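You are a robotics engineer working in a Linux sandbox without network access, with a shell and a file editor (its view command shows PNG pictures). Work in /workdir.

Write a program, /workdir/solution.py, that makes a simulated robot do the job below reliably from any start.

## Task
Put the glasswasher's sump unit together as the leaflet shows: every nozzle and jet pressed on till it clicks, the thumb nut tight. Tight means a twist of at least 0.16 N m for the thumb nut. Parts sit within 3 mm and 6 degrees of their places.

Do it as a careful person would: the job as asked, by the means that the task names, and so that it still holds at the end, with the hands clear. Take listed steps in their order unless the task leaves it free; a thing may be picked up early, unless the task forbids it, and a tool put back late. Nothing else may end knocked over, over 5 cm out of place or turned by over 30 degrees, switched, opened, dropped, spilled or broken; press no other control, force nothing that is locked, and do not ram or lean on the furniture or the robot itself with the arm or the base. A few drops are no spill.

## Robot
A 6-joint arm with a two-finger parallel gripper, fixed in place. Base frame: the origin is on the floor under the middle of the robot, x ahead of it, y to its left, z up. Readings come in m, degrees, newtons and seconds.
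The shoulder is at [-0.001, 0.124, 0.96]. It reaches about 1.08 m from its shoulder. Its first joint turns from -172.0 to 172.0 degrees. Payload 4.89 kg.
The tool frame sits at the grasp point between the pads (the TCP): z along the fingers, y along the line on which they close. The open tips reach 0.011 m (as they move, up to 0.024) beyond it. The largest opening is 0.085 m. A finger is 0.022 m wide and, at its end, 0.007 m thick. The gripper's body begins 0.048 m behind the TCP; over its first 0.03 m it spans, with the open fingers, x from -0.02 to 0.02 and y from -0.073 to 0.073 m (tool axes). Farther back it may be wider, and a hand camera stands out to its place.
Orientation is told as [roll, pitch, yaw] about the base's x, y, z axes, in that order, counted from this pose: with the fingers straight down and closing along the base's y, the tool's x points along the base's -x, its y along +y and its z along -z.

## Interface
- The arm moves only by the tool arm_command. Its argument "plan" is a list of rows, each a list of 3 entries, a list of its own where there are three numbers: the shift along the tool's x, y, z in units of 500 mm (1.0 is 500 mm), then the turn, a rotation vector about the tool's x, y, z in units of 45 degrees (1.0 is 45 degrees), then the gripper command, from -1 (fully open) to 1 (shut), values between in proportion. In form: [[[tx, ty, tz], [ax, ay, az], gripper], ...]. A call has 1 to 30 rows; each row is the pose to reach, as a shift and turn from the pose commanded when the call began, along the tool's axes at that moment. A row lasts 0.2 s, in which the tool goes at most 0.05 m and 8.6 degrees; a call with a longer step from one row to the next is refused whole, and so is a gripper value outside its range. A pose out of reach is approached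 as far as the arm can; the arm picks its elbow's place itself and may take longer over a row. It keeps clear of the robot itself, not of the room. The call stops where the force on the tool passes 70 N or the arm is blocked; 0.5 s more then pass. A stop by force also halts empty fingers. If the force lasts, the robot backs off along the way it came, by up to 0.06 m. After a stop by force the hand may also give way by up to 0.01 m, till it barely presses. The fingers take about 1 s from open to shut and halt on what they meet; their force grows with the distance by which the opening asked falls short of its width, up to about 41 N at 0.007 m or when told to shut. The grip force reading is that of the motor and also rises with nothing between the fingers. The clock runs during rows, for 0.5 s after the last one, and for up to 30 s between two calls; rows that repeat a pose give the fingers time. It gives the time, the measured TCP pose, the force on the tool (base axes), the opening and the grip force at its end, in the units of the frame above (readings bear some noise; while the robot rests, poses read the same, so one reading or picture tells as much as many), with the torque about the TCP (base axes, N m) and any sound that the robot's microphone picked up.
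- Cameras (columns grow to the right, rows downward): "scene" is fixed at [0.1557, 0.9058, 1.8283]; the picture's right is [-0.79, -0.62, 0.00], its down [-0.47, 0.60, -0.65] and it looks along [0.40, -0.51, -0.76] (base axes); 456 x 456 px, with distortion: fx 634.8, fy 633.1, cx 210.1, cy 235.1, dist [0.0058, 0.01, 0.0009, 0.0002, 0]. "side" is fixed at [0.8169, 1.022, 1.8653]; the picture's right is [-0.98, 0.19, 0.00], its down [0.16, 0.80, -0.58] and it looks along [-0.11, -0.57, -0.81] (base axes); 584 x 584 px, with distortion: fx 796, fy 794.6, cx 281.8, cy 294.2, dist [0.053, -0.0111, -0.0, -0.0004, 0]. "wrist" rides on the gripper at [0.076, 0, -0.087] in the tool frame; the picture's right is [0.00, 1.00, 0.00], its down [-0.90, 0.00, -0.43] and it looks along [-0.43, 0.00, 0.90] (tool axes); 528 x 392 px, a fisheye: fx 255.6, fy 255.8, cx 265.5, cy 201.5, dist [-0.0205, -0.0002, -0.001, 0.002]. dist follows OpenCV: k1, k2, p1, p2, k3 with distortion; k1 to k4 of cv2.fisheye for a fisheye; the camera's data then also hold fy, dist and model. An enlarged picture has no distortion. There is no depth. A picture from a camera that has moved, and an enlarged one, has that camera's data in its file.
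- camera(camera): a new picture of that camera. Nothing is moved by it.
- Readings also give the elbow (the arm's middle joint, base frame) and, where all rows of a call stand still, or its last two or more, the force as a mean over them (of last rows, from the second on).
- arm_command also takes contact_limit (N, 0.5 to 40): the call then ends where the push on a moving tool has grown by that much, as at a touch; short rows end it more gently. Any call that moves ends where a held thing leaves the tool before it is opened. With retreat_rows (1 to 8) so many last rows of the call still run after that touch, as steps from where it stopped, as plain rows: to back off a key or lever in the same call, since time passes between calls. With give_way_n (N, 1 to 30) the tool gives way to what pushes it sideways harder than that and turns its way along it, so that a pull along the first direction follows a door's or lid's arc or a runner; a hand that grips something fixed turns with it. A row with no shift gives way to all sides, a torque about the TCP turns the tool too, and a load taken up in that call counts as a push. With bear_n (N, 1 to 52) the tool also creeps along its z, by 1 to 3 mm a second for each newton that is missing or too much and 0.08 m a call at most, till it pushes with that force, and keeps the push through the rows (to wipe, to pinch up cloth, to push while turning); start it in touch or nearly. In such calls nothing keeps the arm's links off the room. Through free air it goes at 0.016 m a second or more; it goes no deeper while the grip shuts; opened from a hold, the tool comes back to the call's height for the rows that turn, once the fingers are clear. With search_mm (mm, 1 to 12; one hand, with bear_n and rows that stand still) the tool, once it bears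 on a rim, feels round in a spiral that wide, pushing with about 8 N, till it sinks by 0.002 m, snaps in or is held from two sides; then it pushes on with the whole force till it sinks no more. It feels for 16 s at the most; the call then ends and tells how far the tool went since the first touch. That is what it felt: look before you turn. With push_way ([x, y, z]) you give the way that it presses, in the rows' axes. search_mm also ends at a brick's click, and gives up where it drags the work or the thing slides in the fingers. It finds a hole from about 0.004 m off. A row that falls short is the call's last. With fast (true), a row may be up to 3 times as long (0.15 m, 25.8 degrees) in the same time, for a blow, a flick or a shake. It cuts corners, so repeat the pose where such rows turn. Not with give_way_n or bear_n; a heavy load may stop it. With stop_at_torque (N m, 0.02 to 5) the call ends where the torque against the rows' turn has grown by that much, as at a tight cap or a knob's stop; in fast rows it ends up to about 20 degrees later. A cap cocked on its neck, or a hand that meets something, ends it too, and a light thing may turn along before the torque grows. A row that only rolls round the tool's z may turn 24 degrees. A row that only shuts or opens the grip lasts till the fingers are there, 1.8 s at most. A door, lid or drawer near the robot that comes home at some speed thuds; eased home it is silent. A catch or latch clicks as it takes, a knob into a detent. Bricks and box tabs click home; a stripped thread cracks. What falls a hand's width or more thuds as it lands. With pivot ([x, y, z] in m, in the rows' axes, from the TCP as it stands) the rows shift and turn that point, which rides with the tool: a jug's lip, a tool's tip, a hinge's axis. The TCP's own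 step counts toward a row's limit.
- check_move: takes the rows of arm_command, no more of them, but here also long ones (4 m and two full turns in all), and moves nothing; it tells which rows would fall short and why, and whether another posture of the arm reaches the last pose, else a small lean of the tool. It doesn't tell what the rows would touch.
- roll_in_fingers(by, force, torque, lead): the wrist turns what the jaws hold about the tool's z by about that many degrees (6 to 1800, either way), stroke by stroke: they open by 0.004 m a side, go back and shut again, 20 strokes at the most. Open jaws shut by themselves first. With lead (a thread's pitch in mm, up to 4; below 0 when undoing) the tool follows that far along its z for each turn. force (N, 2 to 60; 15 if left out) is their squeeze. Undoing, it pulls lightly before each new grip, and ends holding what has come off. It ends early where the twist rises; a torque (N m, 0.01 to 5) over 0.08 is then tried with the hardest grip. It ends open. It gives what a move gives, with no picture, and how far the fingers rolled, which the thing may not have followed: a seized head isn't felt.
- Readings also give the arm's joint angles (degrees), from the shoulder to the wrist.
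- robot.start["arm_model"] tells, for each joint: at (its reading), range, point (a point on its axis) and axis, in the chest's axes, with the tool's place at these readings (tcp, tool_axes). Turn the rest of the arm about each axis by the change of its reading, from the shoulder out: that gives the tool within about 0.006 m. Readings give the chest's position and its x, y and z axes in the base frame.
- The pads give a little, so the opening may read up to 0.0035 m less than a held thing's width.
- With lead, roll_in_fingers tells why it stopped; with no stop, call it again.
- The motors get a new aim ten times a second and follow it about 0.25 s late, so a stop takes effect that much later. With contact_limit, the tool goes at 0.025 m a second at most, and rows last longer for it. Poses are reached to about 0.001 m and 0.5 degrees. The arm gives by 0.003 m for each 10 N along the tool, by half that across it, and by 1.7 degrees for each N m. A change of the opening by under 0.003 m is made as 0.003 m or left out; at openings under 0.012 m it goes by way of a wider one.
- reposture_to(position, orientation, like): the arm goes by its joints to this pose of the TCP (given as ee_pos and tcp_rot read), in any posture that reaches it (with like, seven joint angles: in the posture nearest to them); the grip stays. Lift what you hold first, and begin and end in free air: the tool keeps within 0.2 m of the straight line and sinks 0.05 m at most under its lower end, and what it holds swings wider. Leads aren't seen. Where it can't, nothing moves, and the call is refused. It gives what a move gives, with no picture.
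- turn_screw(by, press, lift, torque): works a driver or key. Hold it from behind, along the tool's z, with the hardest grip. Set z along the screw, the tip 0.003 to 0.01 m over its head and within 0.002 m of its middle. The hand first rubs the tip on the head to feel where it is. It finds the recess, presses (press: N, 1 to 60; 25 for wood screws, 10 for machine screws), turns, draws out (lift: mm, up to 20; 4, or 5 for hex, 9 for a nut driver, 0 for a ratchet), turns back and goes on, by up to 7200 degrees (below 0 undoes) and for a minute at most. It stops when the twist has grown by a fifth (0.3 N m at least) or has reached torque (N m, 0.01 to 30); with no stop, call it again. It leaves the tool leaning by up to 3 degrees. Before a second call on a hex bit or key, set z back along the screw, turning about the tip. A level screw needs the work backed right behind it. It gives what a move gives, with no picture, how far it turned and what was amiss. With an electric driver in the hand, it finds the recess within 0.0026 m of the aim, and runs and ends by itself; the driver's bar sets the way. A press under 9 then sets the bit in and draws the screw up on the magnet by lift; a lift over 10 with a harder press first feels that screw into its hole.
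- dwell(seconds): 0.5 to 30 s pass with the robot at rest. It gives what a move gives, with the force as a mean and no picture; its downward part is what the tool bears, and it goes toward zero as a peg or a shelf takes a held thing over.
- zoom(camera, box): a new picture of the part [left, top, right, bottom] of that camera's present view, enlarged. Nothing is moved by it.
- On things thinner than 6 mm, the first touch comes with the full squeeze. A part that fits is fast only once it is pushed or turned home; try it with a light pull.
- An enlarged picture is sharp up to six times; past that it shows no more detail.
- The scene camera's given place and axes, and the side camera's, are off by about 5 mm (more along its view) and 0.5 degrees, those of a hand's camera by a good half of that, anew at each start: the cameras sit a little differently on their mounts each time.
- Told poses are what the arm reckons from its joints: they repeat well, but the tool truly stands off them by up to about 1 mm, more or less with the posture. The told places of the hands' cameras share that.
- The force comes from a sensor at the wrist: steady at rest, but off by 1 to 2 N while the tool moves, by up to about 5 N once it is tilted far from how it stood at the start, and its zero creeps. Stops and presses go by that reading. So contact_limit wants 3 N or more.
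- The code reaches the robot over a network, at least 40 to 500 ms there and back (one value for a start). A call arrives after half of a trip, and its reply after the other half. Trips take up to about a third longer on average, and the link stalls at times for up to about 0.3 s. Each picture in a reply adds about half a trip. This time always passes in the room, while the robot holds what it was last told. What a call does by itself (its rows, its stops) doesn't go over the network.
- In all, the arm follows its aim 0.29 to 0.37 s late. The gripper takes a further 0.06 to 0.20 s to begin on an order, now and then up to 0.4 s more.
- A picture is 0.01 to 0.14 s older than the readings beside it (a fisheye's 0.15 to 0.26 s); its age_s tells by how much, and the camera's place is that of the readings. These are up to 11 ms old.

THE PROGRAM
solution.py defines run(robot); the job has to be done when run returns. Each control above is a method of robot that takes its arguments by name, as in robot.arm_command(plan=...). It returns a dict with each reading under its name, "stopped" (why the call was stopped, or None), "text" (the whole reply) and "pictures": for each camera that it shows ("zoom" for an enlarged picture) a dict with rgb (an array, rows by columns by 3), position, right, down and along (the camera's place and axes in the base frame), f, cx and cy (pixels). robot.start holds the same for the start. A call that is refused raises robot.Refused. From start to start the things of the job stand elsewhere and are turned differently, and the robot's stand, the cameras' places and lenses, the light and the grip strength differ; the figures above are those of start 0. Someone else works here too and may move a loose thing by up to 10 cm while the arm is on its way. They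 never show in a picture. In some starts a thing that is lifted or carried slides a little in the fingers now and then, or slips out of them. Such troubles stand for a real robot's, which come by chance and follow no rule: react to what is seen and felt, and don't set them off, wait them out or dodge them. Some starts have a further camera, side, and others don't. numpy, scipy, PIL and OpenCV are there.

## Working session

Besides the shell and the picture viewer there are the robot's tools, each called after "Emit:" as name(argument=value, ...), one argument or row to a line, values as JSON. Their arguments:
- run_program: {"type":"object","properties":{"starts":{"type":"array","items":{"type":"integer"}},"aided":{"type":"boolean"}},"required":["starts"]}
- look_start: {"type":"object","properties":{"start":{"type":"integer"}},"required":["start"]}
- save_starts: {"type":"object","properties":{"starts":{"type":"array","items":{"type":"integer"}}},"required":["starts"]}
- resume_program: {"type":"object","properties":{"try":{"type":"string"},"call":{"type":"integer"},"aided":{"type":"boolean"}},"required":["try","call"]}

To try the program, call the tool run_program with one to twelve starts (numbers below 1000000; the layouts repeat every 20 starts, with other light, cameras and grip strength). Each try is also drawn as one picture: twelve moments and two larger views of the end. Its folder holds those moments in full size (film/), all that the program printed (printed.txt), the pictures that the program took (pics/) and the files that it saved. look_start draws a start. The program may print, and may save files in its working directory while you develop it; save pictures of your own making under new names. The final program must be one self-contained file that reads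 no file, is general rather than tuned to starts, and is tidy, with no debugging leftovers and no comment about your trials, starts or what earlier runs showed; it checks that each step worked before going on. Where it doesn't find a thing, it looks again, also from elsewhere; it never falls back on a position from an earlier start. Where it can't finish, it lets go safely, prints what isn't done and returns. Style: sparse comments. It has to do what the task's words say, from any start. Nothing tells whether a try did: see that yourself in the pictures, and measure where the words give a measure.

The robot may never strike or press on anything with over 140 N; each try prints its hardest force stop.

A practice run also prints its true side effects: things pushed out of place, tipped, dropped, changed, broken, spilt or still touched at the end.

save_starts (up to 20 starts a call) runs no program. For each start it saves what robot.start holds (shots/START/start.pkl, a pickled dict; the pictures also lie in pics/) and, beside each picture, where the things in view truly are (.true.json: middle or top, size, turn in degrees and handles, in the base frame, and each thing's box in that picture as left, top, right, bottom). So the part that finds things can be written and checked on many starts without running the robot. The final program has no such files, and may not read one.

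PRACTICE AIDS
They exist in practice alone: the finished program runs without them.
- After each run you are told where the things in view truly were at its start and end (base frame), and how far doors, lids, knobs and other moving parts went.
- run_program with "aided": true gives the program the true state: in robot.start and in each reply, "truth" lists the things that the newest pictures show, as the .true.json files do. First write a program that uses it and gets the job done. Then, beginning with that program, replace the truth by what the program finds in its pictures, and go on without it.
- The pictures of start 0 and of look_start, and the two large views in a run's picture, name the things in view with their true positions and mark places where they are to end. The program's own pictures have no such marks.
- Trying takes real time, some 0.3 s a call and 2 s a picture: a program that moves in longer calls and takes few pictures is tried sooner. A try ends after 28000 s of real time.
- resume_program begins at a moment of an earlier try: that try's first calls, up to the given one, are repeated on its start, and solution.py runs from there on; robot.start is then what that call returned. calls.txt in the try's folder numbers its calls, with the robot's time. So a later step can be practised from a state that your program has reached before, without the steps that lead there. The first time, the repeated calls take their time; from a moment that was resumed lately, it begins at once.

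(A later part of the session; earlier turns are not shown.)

Emit:
run_program(
  starts=[55,56,57,58,59,43],
)

```text
start 55: the program ran to its end; ended at 1501 s after 782 calls; force stops 0; side effects: none; picture: runs/029_start55/film.png
truly, at the start (base frame, m): sump plate middle [0.496, -0.377, 0.799], turned -135.0 degrees; fine filter middle [0.411, -0.614, 0.744], turned -135.0 degrees; scrap strainer middle [0.111, -0.653, 0.74], turned -157.0 degrees; overflow pipe middle [0.309, -0.708, 0.751], turned -135.0 degrees; bearing ring middle [0.699, -0.278, 0.736], turned -137.0 degrees; wash arm middle [0.74, -0.125, 0.739], turned 133.0 degrees; spacer bush middle [0.368, -0.273, 0.728], turned -49.0 degrees; rinse arm middle [0.69, -0.171, 0.737], turned 133.0 degrees; bearing ring middle [0.648, -0.223, 0.736], turned -137.0 degrees; wash nozzle middle [0.094, -0.537, 0.728], turned 161.0 degrees; wash nozzle middle [0.56, -0.548, 0.728], turned 108.0 degrees; wash nozzle middle [0.214, -0.497, 0.734], turned 44.0 degrees; wash nozzle middle [0.252, -0.812, 0.728], turned -98.0 degrees; rinse jet middle [0.295, -0.373, 0.728], turned 79.0 degrees; rinse jet middle [0.2, -0.766, 0.728], turned 115.0 degrees; rinse jet middle [0.172, -0.488, 0.728], turned -158.0 degrees
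truly, at the end (base frame, m): sump plate middle [0.496, -0.377, 0.799], turned -135.0 degrees; fine filter middle [0.521, -0.282, 0.76], turned -130.0 degrees; scrap strainer middle [0.521, -0.283, 0.774], turned -103.0 degrees; overflow pipe middle [0.401, -0.402, 0.767], turned -130.0 degrees; bearing ring middle [0.496, -0.377, 0.862], turned -163.0 degrees; wash arm middle [0.496, -0.377, 0.813], turned 45.0 degrees; spacer bush middle [0.496, -0.377, 0.832], turned -34.0 degrees; rinse arm middle [0.496, -0.377, 0.851], turned 135.0 degrees; bearing ring middle [0.496, -0.377, 0.797], turned -157.0 degrees; wash nozzle middle [0.415, -0.459, 0.826], turned -113.0 degrees; wash nozzle middle [0.454, -0.42, 0.826], turned 24.0 degrees; wash nozzle middle [0.538, -0.334, 0.826], turned 140.0 degrees; wash nozzle middle [0.577, -0.295, 0.826], turned 11.0 degrees; rinse jet middle [0.457, -0.338, 0.862], turned 103.0 degrees; rinse jet middle [0.42, -0.3, 0.862], turned -173.0 degrees; rinse jet middle [0.535, -0.416, 0.862], turned -127.0 degrees
Trying again: the bearing ring slipped out of the fingers
Trying again: the fingers didn't get the wash nozzle
Trying again: the wash nozzle doesn't lie as it seemed
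Trying again: the rinse arm slipped out of the fingers
Trying again: the thumb nut slipped out of the fingers
Trying again: there is no room to take the thumb nut
Trying again: there is no room to take the thumb nut
Trying again: the thumb nut isn't where it was
Trying again: there is no room to take the thumb nut
Trying again: there is no room to take the thumb nut
Trying again: there is no room to take the thumb nut
Trying again: there is no room to take the thumb nut
Trying again: there is no room to take the thumb nut
Trying again: the thumb nut doesn't lie as it seemed
Trying again: the rinse jet slipped out of the fingers
Trying again: the fingers met something
Trying again: the fingers met something
Trying again: the rinse jet doesn't lie as it seemed
Trying again: there is no room to take the rinse jet
Trying again: there is no room to take the rinse jet
Trying again: there is no room to take the rinse jet
Trying again: there is no room to take the rinse jet
Trying again: there is no room to take the rinse jet
Trying again: there is no room to take the rinse jet
Trying again: there is no room to take the rinse jet
Trying again: there is no room to take the rinse jet
Trying again: the fingers met something
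Trying again: the fingers met something
Trying again: the fingers met something
Trying again: the fingers met something
Trying again: there is no room to take the rinse jet
Trying again: the fingers met something
Trying again: the fingers met something
Trying again: the rinse jet doesn't lie as it seemed
Trying again: there is no room to take the rinse jet
Trying again: the fingers met something
Trying again: the fingers met something
Trying again: the rinse jet doesn't lie as it seemed
Not done: the rinse jet couldn't be fitted.
Not fitted: rinse jet

start 56: the program ran to its end; ended at 1132 s after 953 calls; force stops 0; side effects: none; picture: runs/029_start56/film.png
truly, at the start (base frame, m): sump plate middle [0.617, 0.234, 0.799], turned -90.0 degrees; fine filter middle [0.725, 0.006, 0.744], turned -90.0 degrees; scrap strainer middle [0.736, -0.223, 0.74], turned -13.0 degrees; overflow pipe middle [0.494, -0.229, 0.745], turned 117.0 degrees; bearing ring middle [0.733, 0.442, 0.736], turned -89.0 degrees; wash arm middle [0.646, 0.575, 0.739], turned -179.0 degrees; spacer bush middle [0.514, 0.425, 0.734], turned -103.0 degrees; rinse arm middle [0.647, 0.507, 0.737], turned -179.0 degrees; bearing ring middle [0.658, 0.441, 0.736], turned -89.0 degrees; wash nozzle middle [0.665, -0.212, 0.728], turned -17.0 degrees; wash nozzle middle [0.598, -0.231, 0.728], turned 175.0 degrees; wash nozzle middle [0.477, 0.173, 0.728], turned 179.0 degrees; wash nozzle middle [0.446, -0.161, 0.728], turned -180.0 degrees; rinse jet middle [0.452, 0.219, 0.728], turned -134.0 degrees; rinse jet middle [0.457, 0.366, 0.728], turned 58.0 degrees; rinse jet middle [0.488, -0.117, 0.734], turned -22.0 degrees
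truly, at the end (base frame, m): sump plate middle [0.617, 0.234, 0.799], turned -90.0 degrees; fine filter middle [0.567, 0.319, 0.76], turned -53.0 degrees; scrap strainer middle [0.568, 0.319, 0.774], turned 38.0 degrees; overflow pipe middle [0.567, 0.149, 0.767], turned 133.0 degrees; bearing ring middle [0.617, 0.234, 0.797], turned -102.0 degrees; wash arm middle [0.676, 0.485, 0.76], turned 135.0 degrees; spacer bush middle [0.514, 0.425, 0.734], turned -103.0 degrees; rinse arm middle [0.647, 0.507, 0.737], turned -179.0 degrees; bearing ring middle [0.653, 0.313, 0.744], turned -94.0 degrees; wash nozzle middle [0.665, -0.212, 0.728], turned -17.0 degrees; wash nozzle middle [0.598, -0.231, 0.728], turned 175.0 degrees; wash nozzle middle [0.477, 0.173, 0.728], turned 179.0 degrees; wash nozzle middle [0.446, -0.161, 0.728], turned -180.0 degrees; rinse jet middle [0.452, 0.219, 0.728], turned -134.0 degrees; rinse jet middle [0.457, 0.366, 0.728], turned 58.0 degrees; rinse jet middle [0.488, -0.117, 0.734], turned -22.0 degrees
Trying again: the overflow pipe slipped out of the fingers
Trying again: the overflow pipe doesn't lie as it seemed
Trying again: the fine filter didn't go on
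Trying again: the fine filter didn't go on
Trying again: the bearing ring slipped out of the fingers
Trying again: the hand was held up on its way
Trying again: the wash arm slipped out of the fingers
Trying again: the wash arm slipped out of the fingers
Trying again: the wash arm isn't where it was
Trying again: the wash arm isn't where it was
Trying again: the wash arm isn't where it was
Trying again: the wash arm isn't where it was
Trying again: the wash arm isn't where it was
Trying again: the wash arm isn't where it was
Trying again: the wash arm isn't where it was
Trying again: the wash arm isn't where it was
Trying again: the wash arm isn't where it was
Trying again: the wash arm isn't where it was
Trying again: the wash arm doesn't lie as it seemed
Trying again: the wash arm isn't where it was
Trying again: the wash arm isn't where it was
Trying again: the wash arm isn't where it was
Trying again: the wash arm isn't where it was
Trying again: the wash arm isn't where it was
Trying again: the wash arm isn't where it was
Not done: the wash arm couldn't be fitted.
Not fitted: wash arm, wash nozzle, wash nozzle, wash nozzle, wash nozzle, spacer bush, rinse arm, bearing ring, thumb nut, rinse jet, rinse jet, rinse jet, rinse jet

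start 57: the program ran to its end; ended at 442 s after 342 calls; force stops 0; side effects: none; picture: runs/029_start57/film.png
truly, at the start (base frame, m): sump plate middle [0.667, 0.034, 0.799], turned -90.0 degrees; fine filter middle [0.775, -0.194, 0.744], turned -90.0 degrees; scrap strainer middle [0.659, -0.424, 0.74], turned -34.0 degrees; overflow pipe middle [0.769, -0.332, 0.751], turned -90.0 degrees; bearing ring middle [0.754, 0.254, 0.736], turned -86.0 degrees; wash arm middle [0.66, 0.382, 0.739], turned -176.0 degrees; spacer bush middle [0.745, 0.46, 0.728], turned -153.0 degrees; rinse arm middle [0.665, 0.314, 0.737], turned -176.0 degrees; bearing ring middle [0.679, 0.249, 0.736], turned -86.0 degrees; wash nozzle middle [0.484, 0.03, 0.728], turned 159.0 degrees; wash nozzle middle [0.532, -0.002, 0.728], turned 20.0 degrees; wash nozzle middle [0.49, -0.041, 0.728], turned 59.0 degrees; wash nozzle middle [0.504, -0.194, 0.728], turned -47.0 degrees; rinse jet middle [0.865, 0.039, 0.728], turned 100.0 degrees; rinse jet middle [0.503, -0.085, 0.728], turned -62.0 degrees; rinse jet middle [0.491, -0.296, 0.728], turned 19.0 degrees
truly, at the end (base frame, m): sump plate middle [0.667, 0.034, 0.799], turned -90.0 degrees; fine filter middle [0.618, 0.119, 0.76], turned -80.0 degrees; scrap strainer middle [0.618, 0.119, 0.774], turned 11.0 degrees; overflow pipe middle [0.617, -0.051, 0.767], turned -80.0 degrees; bearing ring middle [0.754, 0.254, 0.736], turned -86.0 degrees; wash arm middle [0.667, 0.22, 0.75], turned 150.0 degrees; spacer bush middle [0.745, 0.46, 0.728], turned -153.0 degrees; rinse arm middle [0.665, 0.314, 0.737], turned -176.0 degrees; bearing ring middle [0.667, 0.034, 0.797], turned -109.0 degrees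; wash nozzle middle [0.484, 0.03, 0.728], turned 159.0 degrees; wash nozzle middle [0.532, -0.002, 0.728], turned 20.0 degrees; wash nozzle middle [0.49, -0.041, 0.728], turned 59.0 degrees; wash nozzle middle [0.504, -0.194, 0.728], turned -47.0 degrees; rinse jet middle [0.865, 0.039, 0.728], turned 100.0 degrees; rinse jet middle [0.503, -0.085, 0.728], turned -62.0 degrees; rinse jet middle [0.491, -0.296, 0.728], turned 19.0 degrees
Trying again: the scrap strainer slipped out of the fingers
Trying again: the wash arm slipped out of the fingers
Trying again: the wash arm isn't where it was
Trying again: the wash arm isn't where it was
Not done: no wash arm is to be seen.
Not fitted: wash arm, wash nozzle, wash nozzle, wash nozzle, wash nozzle, spacer bush, rinse arm, bearing ring, thumb nut, rinse jet, rinse jet, rinse jet, rinse jet

start 58: the program ran to its end; ended at 774 s after 421 calls; force stops 0; side effects: none; picture: runs/029_start58/film.png
truly, at the start (base frame, m): sump plate middle [0.617, 0.084, 0.799], turned -90.0 degrees; fine filter middle [0.725, -0.144, 0.744], turned -90.0 degrees; scrap strainer middle [0.845, -0.301, 0.74], turned 78.0 degrees; overflow pipe middle [0.761, -0.008, 0.745], turned -98.0 degrees; bearing ring middle [0.729, 0.304, 0.736], turned -92.0 degrees; wash arm middle [0.648, 0.44, 0.739], turned 178.0 degrees; spacer bush middle [0.765, 0.144, 0.728], turned -135.0 degrees; rinse arm middle [0.646, 0.372, 0.737], turned 178.0 degrees; bearing ring middle [0.654, 0.306, 0.736], turned -92.0 degrees; wash nozzle middle [0.462, -0.133, 0.728], turned 17.0 degrees; wash nozzle middle [0.585, -0.366, 0.728], turned 112.0 degrees; wash nozzle middle [0.437, -0.326, 0.728], turned -46.0 degrees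; wash nozzle middle [0.528, -0.376, 0.728], turned -15.0 degrees; rinse jet middle [0.69, -0.403, 0.728], turned -104.0 degrees; rinse jet middle [0.456, -0.05, 0.728], turned -85.0 degrees; rinse jet middle [0.47, -0.01, 0.728], turned 128.0 degrees
truly, at the end (base frame, m): sump plate middle [0.617, 0.084, 0.799], turned -90.0 degrees; fine filter middle [0.567, 0.169, 0.76], turned -84.0 degrees; scrap strainer middle [0.568, 0.169, 0.774], turned 118.0 degrees; overflow pipe middle [0.567, -0.002, 0.767], turned 140.0 degrees; bearing ring middle [0.736, 0.331, 0.729], turned -90.0 degrees; wash arm middle [0.645, 0.334, 0.744], turned 174.0 degrees; spacer bush middle [0.765, 0.144, 0.728], turned -135.0 degrees; rinse arm middle [0.646, 0.372, 0.737], turned 178.0 degrees; bearing ring middle [0.617, 0.085, 0.797], turned -114.0 degrees; wash nozzle middle [0.462, -0.133, 0.728], turned 17.0 degrees; wash nozzle middle [0.585, -0.366, 0.728], turned 112.0 degrees; wash nozzle middle [0.437, -0.326, 0.728], turned -46.0 degrees; wash nozzle middle [0.528, -0.376, 0.728], turned -15.0 degrees; rinse jet middle [0.69, -0.403, 0.728], turned -104.0 degrees; rinse jet middle [0.456, -0.05, 0.728], turned -85.0 degrees; rinse jet middle [0.47, -0.01, 0.728], turned 128.0 degrees
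Trying again: the overflow pipe slipped out of the fingers
Trying again: there is no room to take the overflow pipe
Trying again: the overflow pipe doesn't lie as it seemed
Trying again: the overflow pipe doesn't lie as it seemed
Trying again: the overflow pipe doesn't lie as it seemed
Trying again: the overflow pipe doesn't lie as it seemed
Trying again: the overflow pipe doesn't lie as it seemed
Trying again: the fine filter slipped out of the fingers
Trying again: the wash arm slipped out of the fingers
Trying again: there is no room to take the wash arm
Trying again: there is no room to take the wash arm
Trying again: there is no room to take the wash arm
Trying again: there is no room to take the wash arm
Trying again: there is no room to take the wash arm
Trying again: there is no room to take the wash arm
Trying again: there is no room to take the wash arm
Trying again: there is no room to take the wash arm
Trying again: there is no room to take the wash arm
Trying again: there is no room to take the wash arm
Trying again: there is no room to take the wash arm
Trying again: there is no room to take the wash arm
Trying again: there is no room to take the wash arm
Trying again: there is no room to take the wash arm
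Trying again: there is no room to take the wash arm
Trying again: there is no room to take the wash arm
Trying again: there is no room to take the wash arm
Trying again: there is no room to take the wash arm
Trying again: there is no room to take the wash arm
Not done: the wash arm couldn't be fitted.
Not fitted: wash arm, wash nozzle, wash nozzle, wash nozzle, wash nozzle, spacer bush, rinse arm, bearing ring, thumb nut, rinse jet, rinse jet, rinse jet, rinse jet

start 59: the program ran to its end; ended at 419 s after 245 calls; force stops 0; side effects: none; picture: runs/029_start59/film.png
truly, at the start (base frame, m): sump plate middle [0.603, -0.256, 0.799], turned -136.0 degrees; fine filter middle [0.517, -0.508, 0.744], turned -135.0 degrees; scrap strainer middle [0.465, -0.561, 0.746], turned -135.0 degrees; overflow pipe middle [0.288, -0.595, 0.745], turned -114.0 degrees; bearing ring middle [0.827, -0.18, 0.736], turned -135.0 degrees; wash arm middle [0.862, -0.025, 0.739], turned 135.0 degrees; spacer bush middle [0.473, -0.151, 0.728], turned 103.0 degrees; rinse arm middle [0.814, -0.073, 0.737], turned 135.0 degrees; bearing ring middle [0.774, -0.127, 0.736], turned -135.0 degrees; wash nozzle middle [0.52, -0.707, 0.728], turned 88.0 degrees; wash nozzle middle [0.162, -0.452, 0.728], turned 126.0 degrees; wash nozzle middle [0.391, -0.23, 0.728], turned 43.0 degrees; wash nozzle middle [0.245, -0.455, 0.734], turned 145.0 degrees; rinse jet middle [0.675, -0.393, 0.728], turned -30.0 degrees; rinse jet middle [0.726, -0.411, 0.728], turned -27.0 degrees; rinse jet middle [0.278, -0.428, 0.734], turned 133.0 degrees
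truly, at the end (base frame, m): sump plate middle [0.603, -0.256, 0.799], turned -136.0 degrees; fine filter middle [0.517, -0.508, 0.744], turned -135.0 degrees; scrap strainer middle [0.465, -0.561, 0.746], turned -135.0 degrees; overflow pipe middle [0.242, -0.6, 0.736], turned -79.0 degrees; bearing ring middle [0.827, -0.18, 0.736], turned -135.0 degrees; wash arm middle [0.862, -0.025, 0.739], turned 135.0 degrees; spacer bush middle [0.473, -0.151, 0.728], turned 103.0 degrees; rinse arm middle [0.814, -0.073, 0.737], turned 135.0 degrees; bearing ring middle [0.774, -0.127, 0.736], turned -135.0 degrees; wash nozzle middle [0.52, -0.707, 0.728], turned 88.0 degrees; wash nozzle middle [0.162, -0.452, 0.728], turned 126.0 degrees; wash nozzle middle [0.391, -0.23, 0.728], turned 43.0 degrees; wash nozzle middle [0.245, -0.455, 0.734], turned 145.0 degrees; rinse jet middle [0.675, -0.393, 0.728], turned -30.0 degrees; rinse jet middle [0.726, -0.411, 0.728], turned -27.0 degrees; rinse jet middle [0.278, -0.428, 0.734], turned 133.0 degrees
Trying again: the overflow pipe slipped out of the fingers
Trying again: the overflow pipe isn't where it was
Trying again: the overflow pipe isn't where it was
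Trying again: the overflow pipe isn't where it was
Trying again: the overflow pipe isn't where it was
Trying again: the overflow pipe isn't where it was
Trying again: the overflow pipe isn't where it was
Trying again: the overflow pipe isn't where it was
Not done: no overflow pipe is to be seen.
Not fitted: overflow pipe, fine filter, scrap strainer, bearing ring, wash arm, wash nozzle, wash nozzle, wash nozzle, wash nozzle, spacer bush, rinse arm, bearing ring, thumb nut, rinse jet, rinse jet, rinse jet, rinse jet

start 43: the program ran to its end; ended at 652 s after 461 calls; force stops 0; side effects: none; picture: runs/029_start43/film.png
truly, at the start (base frame, m): sump plate middle [0.617, 0.184, 0.799], turned -90.0 degrees; fine filter middle [0.723, -0.036, 0.744], turned -92.0 degrees; scrap strainer middle [0.721, -0.11, 0.746], turned -92.0 degrees; overflow pipe middle [0.759, -0.261, 0.745], turned -85.0 degrees; bearing ring middle [0.7, 0.402, 0.736], turned -88.0 degrees; wash arm middle [0.619, 0.529, 0.739], turned -172.0 degrees; spacer bush middle [0.46, 0.306, 0.728], turned -68.0 degrees; rinse arm middle [0.612, 0.465, 0.737], turned -178.0 degrees; bearing ring middle [0.625, 0.399, 0.736], turned -88.0 degrees; wash nozzle middle [0.485, -0.127, 0.734], turned -24.0 degrees; wash nozzle middle [0.774, 0.071, 0.728], turned 9.0 degrees; wash nozzle middle [0.899, -0.082, 0.728], turned 67.0 degrees; wash nozzle middle [0.431, -0.138, 0.728], turned 146.0 degrees; rinse jet middle [0.438, -0.025, 0.728], turned -44.0 degrees; rinse jet middle [0.472, 0.076, 0.728], turned -1.0 degrees; rinse jet middle [0.685, -0.272, 0.728], turned -9.0 degrees
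truly, at the end (base frame, m): sump plate middle [0.617, 0.184, 0.799], turned -90.0 degrees; fine filter middle [0.723, -0.036, 0.744], turned -92.0 degrees; scrap strainer middle [0.721, -0.11, 0.746], turned -92.0 degrees; overflow pipe middle [0.634, -0.292, 0.736], turned -94.0 degrees; bearing ring middle [0.7, 0.402, 0.736], turned -88.0 degrees; wash arm middle [0.619, 0.529, 0.739], turned -172.0 degrees; spacer bush middle [0.46, 0.306, 0.728], turned -68.0 degrees; rinse arm middle [0.612, 0.465, 0.737], turned -178.0 degrees; bearing ring middle [0.625, 0.399, 0.736], turned -88.0 degrees; wash nozzle middle [0.485, -0.127, 0.734], turned -24.0 degrees; wash nozzle middle [0.774, 0.071, 0.728], turned 9.0 degrees; wash nozzle middle [0.899, -0.082, 0.728], turned 67.0 degrees; wash nozzle middle [0.431, -0.138, 0.728], turned 146.0 degrees; rinse jet middle [0.438, -0.025, 0.728], turned -44.0 degrees; rinse jet middle [0.472, 0.076, 0.728], turned -1.0 degrees; rinse jet middle [0.685, -0.272, 0.728], turned -9.0 degrees
Trying again: the overflow pipe slipped out of the fingers
Trying again: the overflow pipe isn't where it was
Trying again: the overflow pipe isn't where it was
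Trying again: the overflow pipe isn't where it was
Trying again: the overflow pipe isn't where it was
Trying again: the overflow pipe isn't where it was
Trying again: the overflow pipe isn't where it was
Trying again: the overflow pipe isn't where it was
Trying again: the overflow pipe isn't where it was
Trying again: the overflow pipe isn't where it was
Trying again: the overflow pipe isn't where it was
Trying again: the overflow pipe isn't where it was
Trying again: the overflow pipe isn't where it was
Trying again: the overflow pipe isn't where it was
Trying again: the overflow pipe isn't where it was
Trying again: the overflow pipe isn't where it was
Trying again: the overflow pipe isn't where it was
Trying again: the overflow pipe isn't where it was
Trying again: the overflow pipe isn't where it was
Trying again: the overflow pipe isn't where it was
Not done: the overflow pipe couldn't be fitted.
Not fitted: overflow pipe, fine filter, scrap strainer, bearing ring, wash arm, wash nozzle, wash nozzle, wash nozzle, wash nozzle, spacer bush, rinse arm, bearing ring, thumb nut, rinse jet, rinse jet, rinse jet, rinse jet
```

```bash
cd /workdir; python3 dev/sum.py 029
```

```text
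== 029_start43 37:RETRY DROP overflow pipe 4; 39:!overflow pipe slipped out of the fingers; 42:inspect(pipe 0.18 [1.7 -0.3 -0.0]); 44:inspect(pipe 0.19 [1.8 0.6 -0.0]); 46:inspect(pipe 0.18 [0.9 1.0 10.0]); 76:seen(pipe 0.07 [-8.3 -11.3 -0.0]); 76:!overflow pipe isn't where it was; 79:inspect(pipe 0.21 [-0.4 -0.6 6.0]); 81:inspect(pipe 0.16 [1.8 -1.1 0.0]); 83:inspect(pipe 0.19 [0.5 -0.2 4.0]); 99:seen(pipe 0.05 [-8.7 -11.0 0.0]); 99:!overflow pipe isn't where it was; 102:inspect(pipe 0.2 [-2.0 1.6 12.0]); 104:inspect(pipe 0.18 [1.6 -1.2 0.0]); 106:inspect(pipe 0.19 [0.4 -0.4 8.0]); 141:seen(pipe 0.13 [9.6 0.7 -0.0]); 141:!overflow pipe isn't where it was; 144:inspect(pipe 0.16 [-3.2 0.4 14.0]); 146:inspect(pipe 0.18 [0.3 0.4 2.0]); 148:inspect(pipe 0.22 [0.2 -1.1 6.0]); 161:seen(pipe 0.23 [-7.2 -9.6 0.0]); 161:!overflow pipe isn't where it was; 164:inspect(pipe 0.17 [-0.5 0.7 4.0]); 166:inspect(pipe 0.16 [-1.0 0.9 10.0]); 168:inspect(pipe 0.18 [0.4 0.7 6.0]); 181:seen(pipe 0.14 [12.1 -0.7 0.0]); 181:!overflow pipe isn't where it was; 184:inspect(pipe 0.15 [1.0 0.2 4.0]); 186:inspect(pipe 0.18 [0.8 0.2 2.0]); 188:inspect(pipe 0.22 [-0.2 -1.5 6.0]); 201:seen(pipe 0.07 [-6.3 10.8 0.0]); 201:!overflow pipe isn't where it was; 204:inspect(pipe 0.18 [0.9 -0.1 2.0]); 206:inspect(pipe 0.17 [1.9 -0.8 0.0]); 208:inspect(pipe 0.18 [-0.1 -2.0 10.0]); 221:seen(pipe 0.3 [-7.6 8.6 -0.0]); 221:!overflow pipe isn't where it was; 224:inspect(pipe 0.16 [0.4 0.2 6.0]); 226:inspect(pipe 0.23 [0.2 1.1 10.0]); 228:inspect(pipe 0.23 [0.1 -0.6 2.0]); 241:seen(pipe 0.2 [12.8 0.2 0.0]); 241:!overflow pipe isn't where it was; 244:inspect(pipe 0.16 [2.6 -0.6 4.0]); 246:inspect(pipe 0.17 [0.4 0.6 2.0]); 248:inspect(pipe 0.21 [-0.0 -1.1 6.0]); 261:seen(pipe 0.23 [-7.2 -8.4 -0.0]); 261:!overflow pipe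 isn't where it was; 264:inspect(pipe 0.19 [1.0 1.5 2.0]); 266:inspect(pipe 0.17 [1.7 -0.9 0.0]); 268:inspect(pipe 0.18 [-0.2 -2.9 10.0]); 281:seen(pipe 0.11 [1.6 -10.4 -0.0]); 281:!overflow pipe isn't where it was; 284:inspect(pipe 0.17 [0.1 -0.0 4.0]); 286:inspect(pipe 0.19 [0.4 0.6 2.0]); 288:inspect(pipe 0.22 [1.6 2.4 12.0]); 301:seen(pipe 0.23 [-7.6 -7.2 0.0]); 301:!overflow pipe isn't where it was; 304:inspect(pipe 0.16 [0.7 -0.8 2.0]); 306:inspect(pipe 0.17 [0.3 0.4 4.0]); 308:inspect(pipe 0.18 [0.5 -0.3 8.0]); 321:seen(pipe 0.21 [-7.0 -1.6 -0.0]); 321:!overflow pipe isn't where it was; 324:inspect(pipe 0.18 [0.4 -0.2 2.0]); 326:inspect(pipe 0.19 [1.7 -0.7 0.0]); 328:inspect(pipe 0.17 [0.2 -3.0 12.0]); 341:seen(pipe 0.18 [12.8 -0.3 0.0]); 341:!overflow pipe isn't where it was; 344:inspect(pipe 0.17 [1.7 -0.6 6.0]); 346:inspect(pipe 0.17 [2.3 0.6 4.0]); 348:inspect(pipe 0.22 [0.9 1.2 10.0]); 361:seen(pipe 0.2 [12.3 -1.0 0.0]); 361:!overflow pipe isn't where it was; 364:inspect(pipe 0.17 [0.8 -0.5 2.0]); 366:inspect(pipe 0.19 [1.3 1.0 0.0]); 368:inspect(pipe 0.22 [0.0 -2.1 4.0]); 381:seen(pipe 0.2 [-6.8 -10.4 0.0]); 381:!overflow pipe isn't where it was; 384:inspect(pipe 0.16 [-1.3 2.6 14.0]); 386:inspect(pipe 0.16 [1.8 -0.7 0.0]); 388:inspect(pipe 0.19 [0.3 -3.1 12.0]); 401:seen(pipe 0.23 [-7.2 -7.7 0.0]); 401:!overflow pipe isn't where it was; 404:inspect(pipe 0.18 [0.5 -0.5 2.0]); 406:inspect(pipe 0.18 [1.1 -1.6 0.0]); 408:inspect(pipe 0.2 [0.3 -3.1 12.0]); 421:seen(pipe 0.24 [-7.6 -8.9 0.0]); 421:!overflow pipe isn't where it was; 424:inspect(pipe 0.18 [1.0 -0.2 2.0]); 426:inspect(pipe 0.17 [-0.2 0.1 4.0]); 428:inspect(pipe 0.2 [0.6 -2.9 12.0]); 440:seen(pipe 0.28 [-7.7 10.6 0.0]); 440:!overflow pipe isn't where it was; 443:inspect(pipe 0.19 [0.5 0.7 2.0]); 445:inspect(pipe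 0.25 [0.7 2.5 12.0]); 447:inspect(pipe 0.23 [0.6 2.6 12.0]); 460:seen(pipe 0.29 [-7.6 10.3 -0.0]); 460:!overflow pipe isn't where it was 
== 029_start55 41:held(pipe 0.52 [-0.1 0.3 -0.9] [-0.1 -0.0 -0.0]); 89:RETRY DROP bearing ring 1; 91:!bearing ring slipped out of the fingers; 94:inspect(ring 0.26 [1.6 -2.3 62.0]); 96:inspect(ring 0.24 [-0.2 -0.1 66.0]); 98:inspect(ring 0.24 [0.5 0.5 60.0]); 111:held(ring 0.8 [1.0 -0.2 -0.9] [3.2 0.7 0.0]); 113:left49.1; 115:left48.8; 117:left49.4; 119:left48.6; 225:set(nozzle 24 1 19.3); 240:!fingers didn't get the wash nozzle; 246:!wash nozzle doesn't lie as it seemed; 294:RETRY DROP rinse arm 2; 295:heard: thud; 296:!rinse arm slipped out of the fingers; 299:inspect(arm 0.23 [-0.0 2.5 -0.0]); 301:inspect(arm 0.2 [1.3 -0.3 4.0]); 303:inspect(arm 0.14 [0.0 0.6 10.0]); 349:RETRY DROP thumb nut 6; 350:heard: thud; 351:!thumb nut slipped out of the fingers; 354:inspect(nut 0.2 [-0.4 2.6 0.0]); 356:inspect(nut 0.2 [-2.3 -1.0 0.0]); 358:inspect(nut 0.32 [1.2 -0.7 -0.1]); 362:RETRY there is no room to take the thumb nut; 365:inspect(nut 0.2 [-2.3 0.6 -0.0]); 367:inspect(nut 0.22 [-1.7 -2.5 -0.0]); 369:inspect(nut 0.21 [2.1 2.0 -0.0]); 375:RETRY there is no room to take the thumb nut; 378:inspect(nut 0.22 [-2.0 0.6 -0.0]); 380:inspect(nut 0.19 [-0.7 -1.6 2.0]); 382:inspect(nut 0.18 [1.9 1.5 -0.0]); 392:seen(nut 0.21 [-5.5 -1.4 -0.0]); 392:!thumb nut isn't where it was; 395:inspect(nut 0.24 [-1.0 -0.7 2.0]); 397:inspect(nut 0.28 [0.3 -0.5 0.0]); 399:inspect(nut 0.26 [2.5 0.4 -0.0]); 407:RETRY there is no room to take the thumb nut; 410:inspect(nut 0.2 [0.7 0.4 0.0]); 412:inspect(nut 0.19 [0.2 -1.0 -0.0]); 414:inspect(nut 0.21 [2.1 2.3 0.0]); 420:RETRY there is no room to take the thumb nut; 423:inspect(nut 0.22 [0.1 2.6 0.0]); 425:inspect(nut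 0.19 [-0.2 0.1 2.0]); 427:inspect(nut 0.2 [2.2 2.2 -0.0]); 434:RETRY there is no room to take the thumb nut; 437:inspect(nut 0.19 [0.1 2.5 0.0]); 439:inspect(nut 0.19 [-1.5 -2.1 0.0]); 441:inspect(nut 0.19 [1.7 1.4 -0.0]); 449:RETRY there is no room to take the thumb nut; 452:inspect(nut 0.2 [-0.3 2.5 0.0]); 454:inspect(nut 0.2 [-0.4 0.3 2.0]); 456:inspect(nut 0.2 [2.1 1.9 -0.0]); 464:RETRY there is no room to take the thumb nut; 467:inspect(nut 0.2 [1.4 -0.3 -0.0]); 469:inspect(nut 0.19 [0.3 -1.2 -0.0]); 471:inspect(nut 0.2 [2.1 1.7 0.0]); 490:seen(nut 0.44 [-3.8 -5.6 -0.1]); 490:!thumb nut doesn't lie as it seemed; 493:inspect(nut 0.16 [-2.3 -1.2 6.0]); 495:inspect(nut 0.23 [1.5 -0.2 2.0]); 497:inspect(nut 0.23 [1.5 -0.0 2.0]); 500:seen(nut 0.43 [-0.1 0.3 -0.1]); 504:set(nut -60 3 22.6); 534:nut proud -0.5; 543:RETRY DROP rinse jet 5; 544:heard: thud; 545:!rinse jet slipped out of the fingers; 548:inspect(jet 0.26 [-6.2 3.4 6.0]); 550:inspect(jet 0.21 [-7.7 -2.7 4.0]); 552:inspect(jet 0.14 [1.6 9.1 6.0]); 561:!fingers met something; 564:inspect(jet 0.28 [-5.9 5.9 4.0]); 566:inspect(jet 0.36 [6.0 7.3 8.0]); 568:inspect(jet 0.2 [-2.2 5.5 0.0]); 572:!fingers met something; 575:inspect(jet 0.25 [-5.9 6.1 4.0]); 577:inspect(jet 0.35 [6.4 7.4 8.0]); 579:inspect(jet 0.2 [-3.3 8.9 6.0]); 581:!rinse jet doesn't lie as it seemed; 584:inspect(jet 0.19 [8.4 1.2 4.0]); 586:inspect(jet 0.2 [-4.8 -8.0 8.0]); 588:inspect(jet 0.19 [-9.4 1.3 6.0]); 618:set(jet 0 0 34.3); 658:set(jet 24 1 18.6); 690:RETRY there is no room to take the rinse jet; 694:RETRY there is no room to take the rinse jet; 698:RETRY there is no room to take the rinse jet; 702:RETRY there is no room to take the rinse jet; 706:RETRY there is no room to take the rinse jet; 710:RETRY there is no room to take the rinse jet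; 714:RETRY there is no room to take the rinse jet; 718:RETRY there is no room to take the rinse jet; 726:!fingers met something; 732:!fingers met something; 738:!fingers met something; 743:!fingers met something; 744:RETRY there is no room to take the rinse jet; 752:!fingers met something; 757:!fingers met something; 761:!rinse jet doesn't lie as it seemed; 762:RETRY there is no room to take the rinse jet; 770:!fingers met something; 777:!fingers met something; 781:!rinse jet doesn't lie as it seemed 
== 029_start56 42:RETRY DROP overflow pipe 4; 44:!overflow pipe slipped out of the fingers; 47:inspect(pipe 0.2 [1.5 1.2 0.0]); 49:inspect(pipe 0.21 [0.7 1.5 0.0]); 51:inspect(pipe 0.21 [-0.7 -2.3 4.0]); 56:!overflow pipe doesn't lie as it seemed; 59:inspect(pipe 0.19 [0.6 1.4 2.0]); 61:inspect(pipe 0.19 [-0.8 -2.3 12.0]); 63:inspect(pipe 0.18 [0.7 0.1 2.0]); 73:held(pipe 0.5 [0.0 0.4 -0.1] [-0.3 -0.4 -0.0]); 95:held(filter 0.77 [0.2 -0.0 -6.9] [0.1 0.0 -0.0]); 124:!fine filter didn't go on; 160:!fine filter didn't go on; 161:set(filter 0 0 22.7); 214:RETRY DROP bearing ring 6; 215:heard: thud; 216:!bearing ring slipped out of the fingers; 219:inspect(ring 0.24 [1.4 -0.1 64.0]); 221:inspect(ring 0.29 [1.1 3.0 62.0]); 223:inspect(ring 0.24 [-0.3 0.4 66.0]); 241:left49.6; 243:left49.4; 245:left50.1; 247:left49.7; 260:!hand was held up on its way; 261:!wash arm slipped out of the fingers; 271:RETRY DROP wash arm 6; 272:heard: thud; 273:!wash arm slipped out of the fingers; 276:inspect(arm 0.26 [-0.4 -1.5 12.0]); 278:inspect(arm 0.3 [2.9 0.6 10.0]); 280:inspect(arm 0.33 [-0.2 -2.2 38.0]); 298:seen(arm 0.38 [-4.5 2.1 -0.1]); 298:!wash arm isn't where it was; 301:inspect(arm 0.21 [0.1 1.1 42.0]); 303:inspect(arm 0.27 [-0.3 -0.2 14.0]); 305:inspect(arm 0.31 [0.6 -1.3 48.0]); 341:seen(arm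 0.34 [-3.7 1.3 -0.1]); 341:!wash arm isn't where it was; 344:inspect(arm 0.26 [0.8 0.6 40.0]); 346:inspect(arm 0.26 [-2.3 -2.3 18.0]); 348:inspect(arm 0.29 [-0.6 -2.7 38.0]); 384:seen(arm 0.33 [-4.1 1.6 0.0]); 384:!wash arm isn't where it was; 387:inspect(arm 0.25 [1.2 0.0 40.0]); 389:inspect(arm 0.28 [1.1 0.1 12.0]); 391:inspect(arm 0.28 [2.4 2.7 52.0]); 427:seen(arm 0.37 [-3.2 0.7 -0.1]); 427:!wash arm isn't where it was; 430:inspect(arm 0.24 [2.2 -1.1 38.0]); 432:inspect(arm 0.24 [0.1 -1.2 14.0]); 434:inspect(arm 0.27 [-1.3 -2.4 38.0]); 470:seen(arm 0.32 [-4.1 3.1 -0.1]); 470:!wash arm isn't where it was; 473:inspect(arm 0.25 [2.3 -1.2 38.0]); 475:inspect(arm 0.27 [-1.4 -2.1 18.0]); 477:inspect(arm 0.29 [-0.4 -2.8 38.0]); 513:seen(arm 0.33 [-3.2 3.1 -0.1]); 513:!wash arm isn't where it was; 516:inspect(arm 0.25 [1.9 -0.9 38.0]); 518:inspect(arm 0.26 [-0.8 -1.7 16.0]); 520:inspect(arm 0.28 [-0.5 -1.8 40.0]); 556:seen(arm 0.33 [-4.3 0.8 -0.1]); 556:!wash arm isn't where it was; 559:inspect(arm 0.25 [0.9 0.4 40.0]); 561:inspect(arm 0.25 [-0.5 -0.0 14.0]); 563:inspect(arm 0.25 [0.2 -2.7 38.0]); 599:seen(arm 0.34 [-4.5 0.9 -0.0]); 599:!wash arm isn't where it was; 602:inspect(arm 0.23 [2.7 -1.1 38.0]); 604:inspect(arm 0.26 [1.0 0.4 12.0]); 606:inspect(arm 0.29 [-1.2 -2.3 38.0]); 642:seen(arm 0.36 [-4.1 1.7 -0.1]); 642:!wash arm isn't where it was; 645:inspect(arm 0.25 [1.4 1.1 30.0]); 647:inspect(arm 0.27 [-0.5 0.1 14.0]); 649:inspect(arm 0.28 [-0.4 -0.5 40.0]); 685:seen(arm 0.37 [-4.4 1.7 -0.1]); 685:!wash arm isn't where it was; 688:inspect(arm 0.25 [-0.5 0.8 10.0]); 690:inspect(arm 0.27 [-1.8 -1.2 16.0]); 692:inspect(arm 0.28 [0.3 -2.7 38.0]); 728:seen(arm 0.42 [-4.2 1.8 -0.1]); 728:!wash arm doesn't lie as it seemed; 731:inspect(arm 0.25 [2.9 -1.5 38.0]); 733:inspect(arm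 0.25 [-1.9 -0.8 16.0]); 735:inspect(arm 0.31 [-0.6 -3.0 38.0]); 737:seen(arm 0.37 [-0.9 0.6 0.1]); 737:!wash arm isn't where it was; 740:inspect(arm 0.23 [0.9 0.4 40.0]); 742:inspect(arm 0.27 [1.3 0.6 12.0]); 744:inspect(arm 0.3 [-0.5 -2.6 38.0]); 780:seen(arm 0.36 [-3.8 1.8 -0.0]); 780:!wash arm isn't where it was; 783:inspect(arm 0.24 [1.4 0.2 40.0]); 785:inspect(arm 0.26 [-1.5 -1.5 16.0]); 787:inspect(arm 0.3 [1.9 0.2 54.0]); 823:seen(arm 0.37 [-4.6 2.5 -0.1]); 823:!wash arm isn't where it was; 826:inspect(arm 0.22 [0.5 1.0 42.0]); 828:inspect(arm 0.26 [-1.7 -1.7 28.0]); 830:inspect(arm 0.29 [-0.3 -2.8 38.0]); 866:seen(arm 0.33 [-4.0 1.5 -0.1]); 866:!wash arm isn't where it was; 869:inspect(arm 0.24 [2.1 -0.6 38.0]); 871:inspect(arm 0.25 [2.6 0.1 38.0]); 873:inspect(arm 0.3 [-0.9 -2.6 38.0]); 909:seen(arm 0.31 [-4.5 2.2 -0.0]); 909:!wash arm isn't where it was; 912:inspect(arm 0.22 [2.5 -0.8 38.0]); 914:inspect(arm 0.27 [-0.7 0.4 14.0]); 916:inspect(arm 0.26 [-0.2 -2.3 38.0]); 952:seen(arm 0.32 [-3.1 1.5 -0.1]); 952:!wash arm isn't where it was 
== 029_start57 46:left11.8; 78:RETRY DROP scrap strainer 2; 79:heard: thud; 80:!scrap strainer slipped out of the fingers; 83:inspect(strainer 0.3 [-0.9 0.8 -0.1]); 85:inspect(strainer 0.29 [-1.1 0.8 -0.1]); 87:inspect(strainer 0.28 [1.7 -1.7 20.0]); 121:left50.0; 123:left50.0; 125:left49.3; 127:left50.1; 140:RETRY DROP wash arm 8; 141:heard: thud; 142:!wash arm slipped out of the fingers; 145:inspect(arm 0.21 [1.7 -0.5 38.0]); 147:inspect(arm 0.24 [-2.9 -1.8 0.0]); 149:inspect(arm 0.24 [-1.5 -1.5 36.0]); 202:seen(arm 0.22 [0.3 -3.4 -0.1]); 202:!wash arm isn't where it was; 205:inspect(arm 0.22 [-1.0 -1.7 20.0]); 207:inspect(arm 0.27 [1.1 -0.4 40.0]); 209:inspect(arm 0.21 [-3.1 0.9 44.0]); 256:seen(arm 0.19 [1.5 -5.2 0.0]); 256:!wash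 arm isn't where it was; 259:inspect(arm 0.22 [-1.7 -1.9 16.0]); 261:inspect(arm 0.28 [1.2 2.0 38.0]); 263:inspect(arm 0.22 [-2.3 0.7 0.0]) 
== 029_start58 38:RETRY DROP overflow pipe 3; 40:!overflow pipe slipped out of the fingers; 43:inspect(pipe 0.19 [1.1 -1.4 -0.0]); 45:inspect(pipe 0.19 [2.7 1.3 2.0]); 47:inspect(pipe 0.22 [2.4 -0.7 2.0]); 62:RETRY there is no room to take the overflow pipe; 65:inspect(pipe 0.19 [0.5 1.6 2.0]); 67:inspect(pipe 0.2 [-1.2 -3.0 12.0]); 69:inspect(pipe 0.21 [-1.4 2.5 12.0]); 81:set(pipe 0 88 34.1); 94:!overflow pipe doesn't lie as it seemed; 97:!overflow pipe doesn't lie as it seemed; 100:!overflow pipe doesn't lie as it seemed; 103:!overflow pipe doesn't lie as it seemed; 106:!overflow pipe doesn't lie as it seemed; 113:set(pipe -56 0 18.9); 132:held(pipe 0.52 [0.2 0.3 -0.3] [-0.3 -0.4 -0.0]); 146:RETRY DROP fine filter 6; 147:heard: thud; 148:!fine filter slipped out of the fingers; 151:inspect(filter 0.21 [1.7 -0.5 2.0]); 153:inspect(filter 0.22 [-0.3 -1.1 6.0]); 155:inspect(filter 0.22 [-0.1 0.2 8.0]); 209:left49.6; 211:left49.3; 213:left49.4; 215:left50.3; 228:RETRY DROP wash arm 7; 229:heard: thud; 230:!wash arm slipped out of the fingers; 233:inspect(arm 0.2 [-1.1 -0.1 18.0]); 235:inspect(arm 0.27 [0.4 0.2 40.0]); 237:inspect(arm 0.29 [-1.3 -1.6 38.0]); 240:RETRY there is no room to take the wash arm; 243:inspect(arm 0.25 [1.3 1.1 18.0]); 245:inspect(arm 0.25 [1.3 3.7 76.1]); 247:inspect(arm 0.23 [-0.8 -0.1 40.0]); 250:RETRY there is no room to take the wash arm; 253:inspect(arm 0.24 [0.2 0.6 40.0]); 255:inspect(arm 0.26 [2.0 -1.2 58.0]); 257:inspect(arm 0.23 [0.4 -2.2 38.0]); 260:RETRY there is no room to take the wash arm; 263:inspect(arm 0.25 [-2.8 0.6 20.0]); 265:inspect(arm 0.25 [-0.5 3.1 76.0]); 267:inspect(arm 0.23 [0.2 -2.5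 38.0]); 270:RETRY there is no room to take the wash arm; 273:inspect(arm 0.25 [1.4 1.4 18.0]); 275:inspect(arm 0.24 [0.3 -3.3 60.0]); 277:inspect(arm 0.24 [-0.3 2.9 56.0]); 280:RETRY there is no room to take the wash arm; 283:inspect(arm 0.22 [-2.7 -0.8 -0.0]); 285:inspect(arm 0.24 [2.3 0.2 56.0]); 287:inspect(arm 0.24 [-1.1 3.0 56.0]); 290:RETRY there is no room to take the wash arm; 293:inspect(arm 0.23 [-2.0 -0.9 0.0]); 295:inspect(arm 0.26 [2.6 0.8 56.0]); 297:inspect(arm 0.23 [0.6 -1.5 52.0]); 300:RETRY there is no room to take the wash arm; 303:inspect(arm 0.23 [2.3 0.6 38.0]); 305:inspect(arm 0.26 [1.9 -1.2 58.0]); 307:inspect(arm 0.23 [-0.3 2.7 56.0]); 310:RETRY there is no room to take the wash arm; 313:inspect(arm 0.23 [-2.2 -0.7 0.0]); 315:inspect(arm 0.25 [2.3 0.3 56.0]); 317:inspect(arm 0.24 [1.1 -0.0 40.0]); 320:RETRY there is no room to take the wash arm; 323:inspect(arm 0.24 [2.0 0.7 14.0]); 325:inspect(arm 0.26 [2.9 0.8 56.0]); 327:inspect(arm 0.24 [1.1 -1.2 38.0]); 330:RETRY there is no room to take the wash arm; 333:inspect(arm 0.23 [2.0 0.4 38.0]); 335:inspect(arm 0.25 [1.5 -0.8 58.0]); 337:inspect(arm 0.23 [1.4 -1.9 38.0]); 340:RETRY there is no room to take the wash arm; 343:inspect(arm 0.23 [-2.1 -0.2 22.0]); 345:inspect(arm 0.26 [2.1 0.6 38.0]); 347:inspect(arm 0.23 [-0.1 0.9 54.0]); 350:RETRY there is no room to take the wash arm; 353:inspect(arm 0.24 [-2.6 -0.7 -0.0]); 355:inspect(arm 0.25 [1.3 -1.4 58.0]); 357:inspect(arm 0.22 [0.2 0.7 42.0]); 360:RETRY there is no room to take the wash arm; 363:inspect(arm 0.22 [2.1 0.4 38.0]); 365:inspect(arm 0.25 [2.2 0.7 38.0]); 367:inspect(arm 0.22 [0.3 -1.3 52.0]); 370:RETRY there is no room to take the wash arm; 373:inspect(arm 0.21 [2.0 0.5 38.0]); 375:inspect(arm 0.25 [1.4 1.8 38.0]); 377:inspect(arm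 0.23 [0.2 -1.0 40.0]); 380:RETRY there is no room to take the wash arm; 383:inspect(arm 0.23 [2.1 0.5 38.0]); 385:inspect(arm 0.25 [2.7 0.7 56.0]); 387:inspect(arm 0.24 [-0.2 -1.2 40.0]); 390:RETRY there is no room to take the wash arm; 393:inspect(arm 0.22 [-2.9 -0.9 0.0]); 395:inspect(arm 0.26 [2.6 0.8 56.0]); 397:inspect(arm 0.23 [0.0 -1.9 38.0]); 400:RETRY there is no room to take the wash arm; 403:inspect(arm 0.23 [-1.7 -0.8 0.0]); 405:inspect(arm 0.23 [2.2 1.1 56.0]); 407:inspect(arm 0.23 [0.3 -2.1 38.0]); 410:RETRY there is no room to take the wash arm; 413:inspect(arm 0.24 [-2.5 -0.5 0.0]); 415:inspect(arm 0.24 [0.9 -0.9 40.0]); 417:inspect(arm 0.23 [1.5 -1.8 38.0]); 420:RETRY there is no room to take the wash arm 
== 029_start59 37:RETRY DROP overflow pipe 1; 39:!overflow pipe slipped out of the fingers; 42:inspect(pipe 0.19 [-1.4 0.5 4.0]); 44:inspect(pipe 0.19 [2.6 -0.3 0.0]); 46:inspect(pipe 0.16 [-1.9 -0.8 12.0]); 57:seen(pipe 0.15 [3.8 -5.6 -0.0]); 57:!overflow pipe isn't where it was; 60:inspect(pipe 0.19 [0.1 1.0 8.0]); 62:inspect(pipe 0.18 [-0.0 1.0 8.0]); 64:inspect(pipe 0.19 [-0.8 -0.9 2.0]); 78:seen(pipe 0.35 [0.4 0.7 0.0]); 78:!overflow pipe isn't where it was; 81:inspect(pipe 0.18 [2.8 0.2 0.0]); 83:inspect(pipe 0.19 [2.0 0.9 12.0]); 85:inspect(pipe 0.18 [0.7 1.1 10.0]); 98:seen(pipe 0.26 [-7.2 3.8 0.0]); 98:!overflow pipe isn't where it was; 101:inspect(pipe 0.17 [0.1 -1.8 0.0]); 103:inspect(pipe 0.17 [0.0 -1.8 0.0]); 105:inspect(pipe 0.19 [-1.4 -2.1 12.0]); 119:seen(pipe 0.26 [0.3 -4.6 -0.0]); 119:!overflow pipe isn't where it was; 122:inspect(pipe 0.18 [-0.1 0.2 8.0]); 124:inspect(pipe 0.19 [1.2 2.3 12.0]); 126:inspect(pipe 0.2 [-1.0 0.8 2.0]); 140:seen(pipe 0.15 [4.2 -2.6 -0.0]); 140:!overflow pipe isn't where it was; 143:inspect(pipe 0.18 [1.8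 -1.4 4.0]); 145:inspect(pipe 0.2 [1.6 -0.1 0.0]); 147:inspect(pipe 0.21 [-2.5 -1.0 0.0]); 159:seen(pipe 0.16 [-2.2 0.5 0.0]); 159:!overflow pipe isn't where it was; 162:inspect(pipe 0.21 [-1.8 0.1 6.0]); 164:inspect(pipe 0.21 [-1.7 0.2 6.0]); 166:inspect(pipe 0.19 [0.2 0.1 8.0]); 179:seen(pipe 0.12 [0.6 12.1 -0.0]); 179:!overflow pipe isn't where it was; 182:inspect(pipe 0.19 [0.5 1.0 4.0]); 184:inspect(pipe 0.19 [1.7 1.0 6.0]); 186:inspect(pipe 0.16 [1.4 0.2 2.0]) 
```

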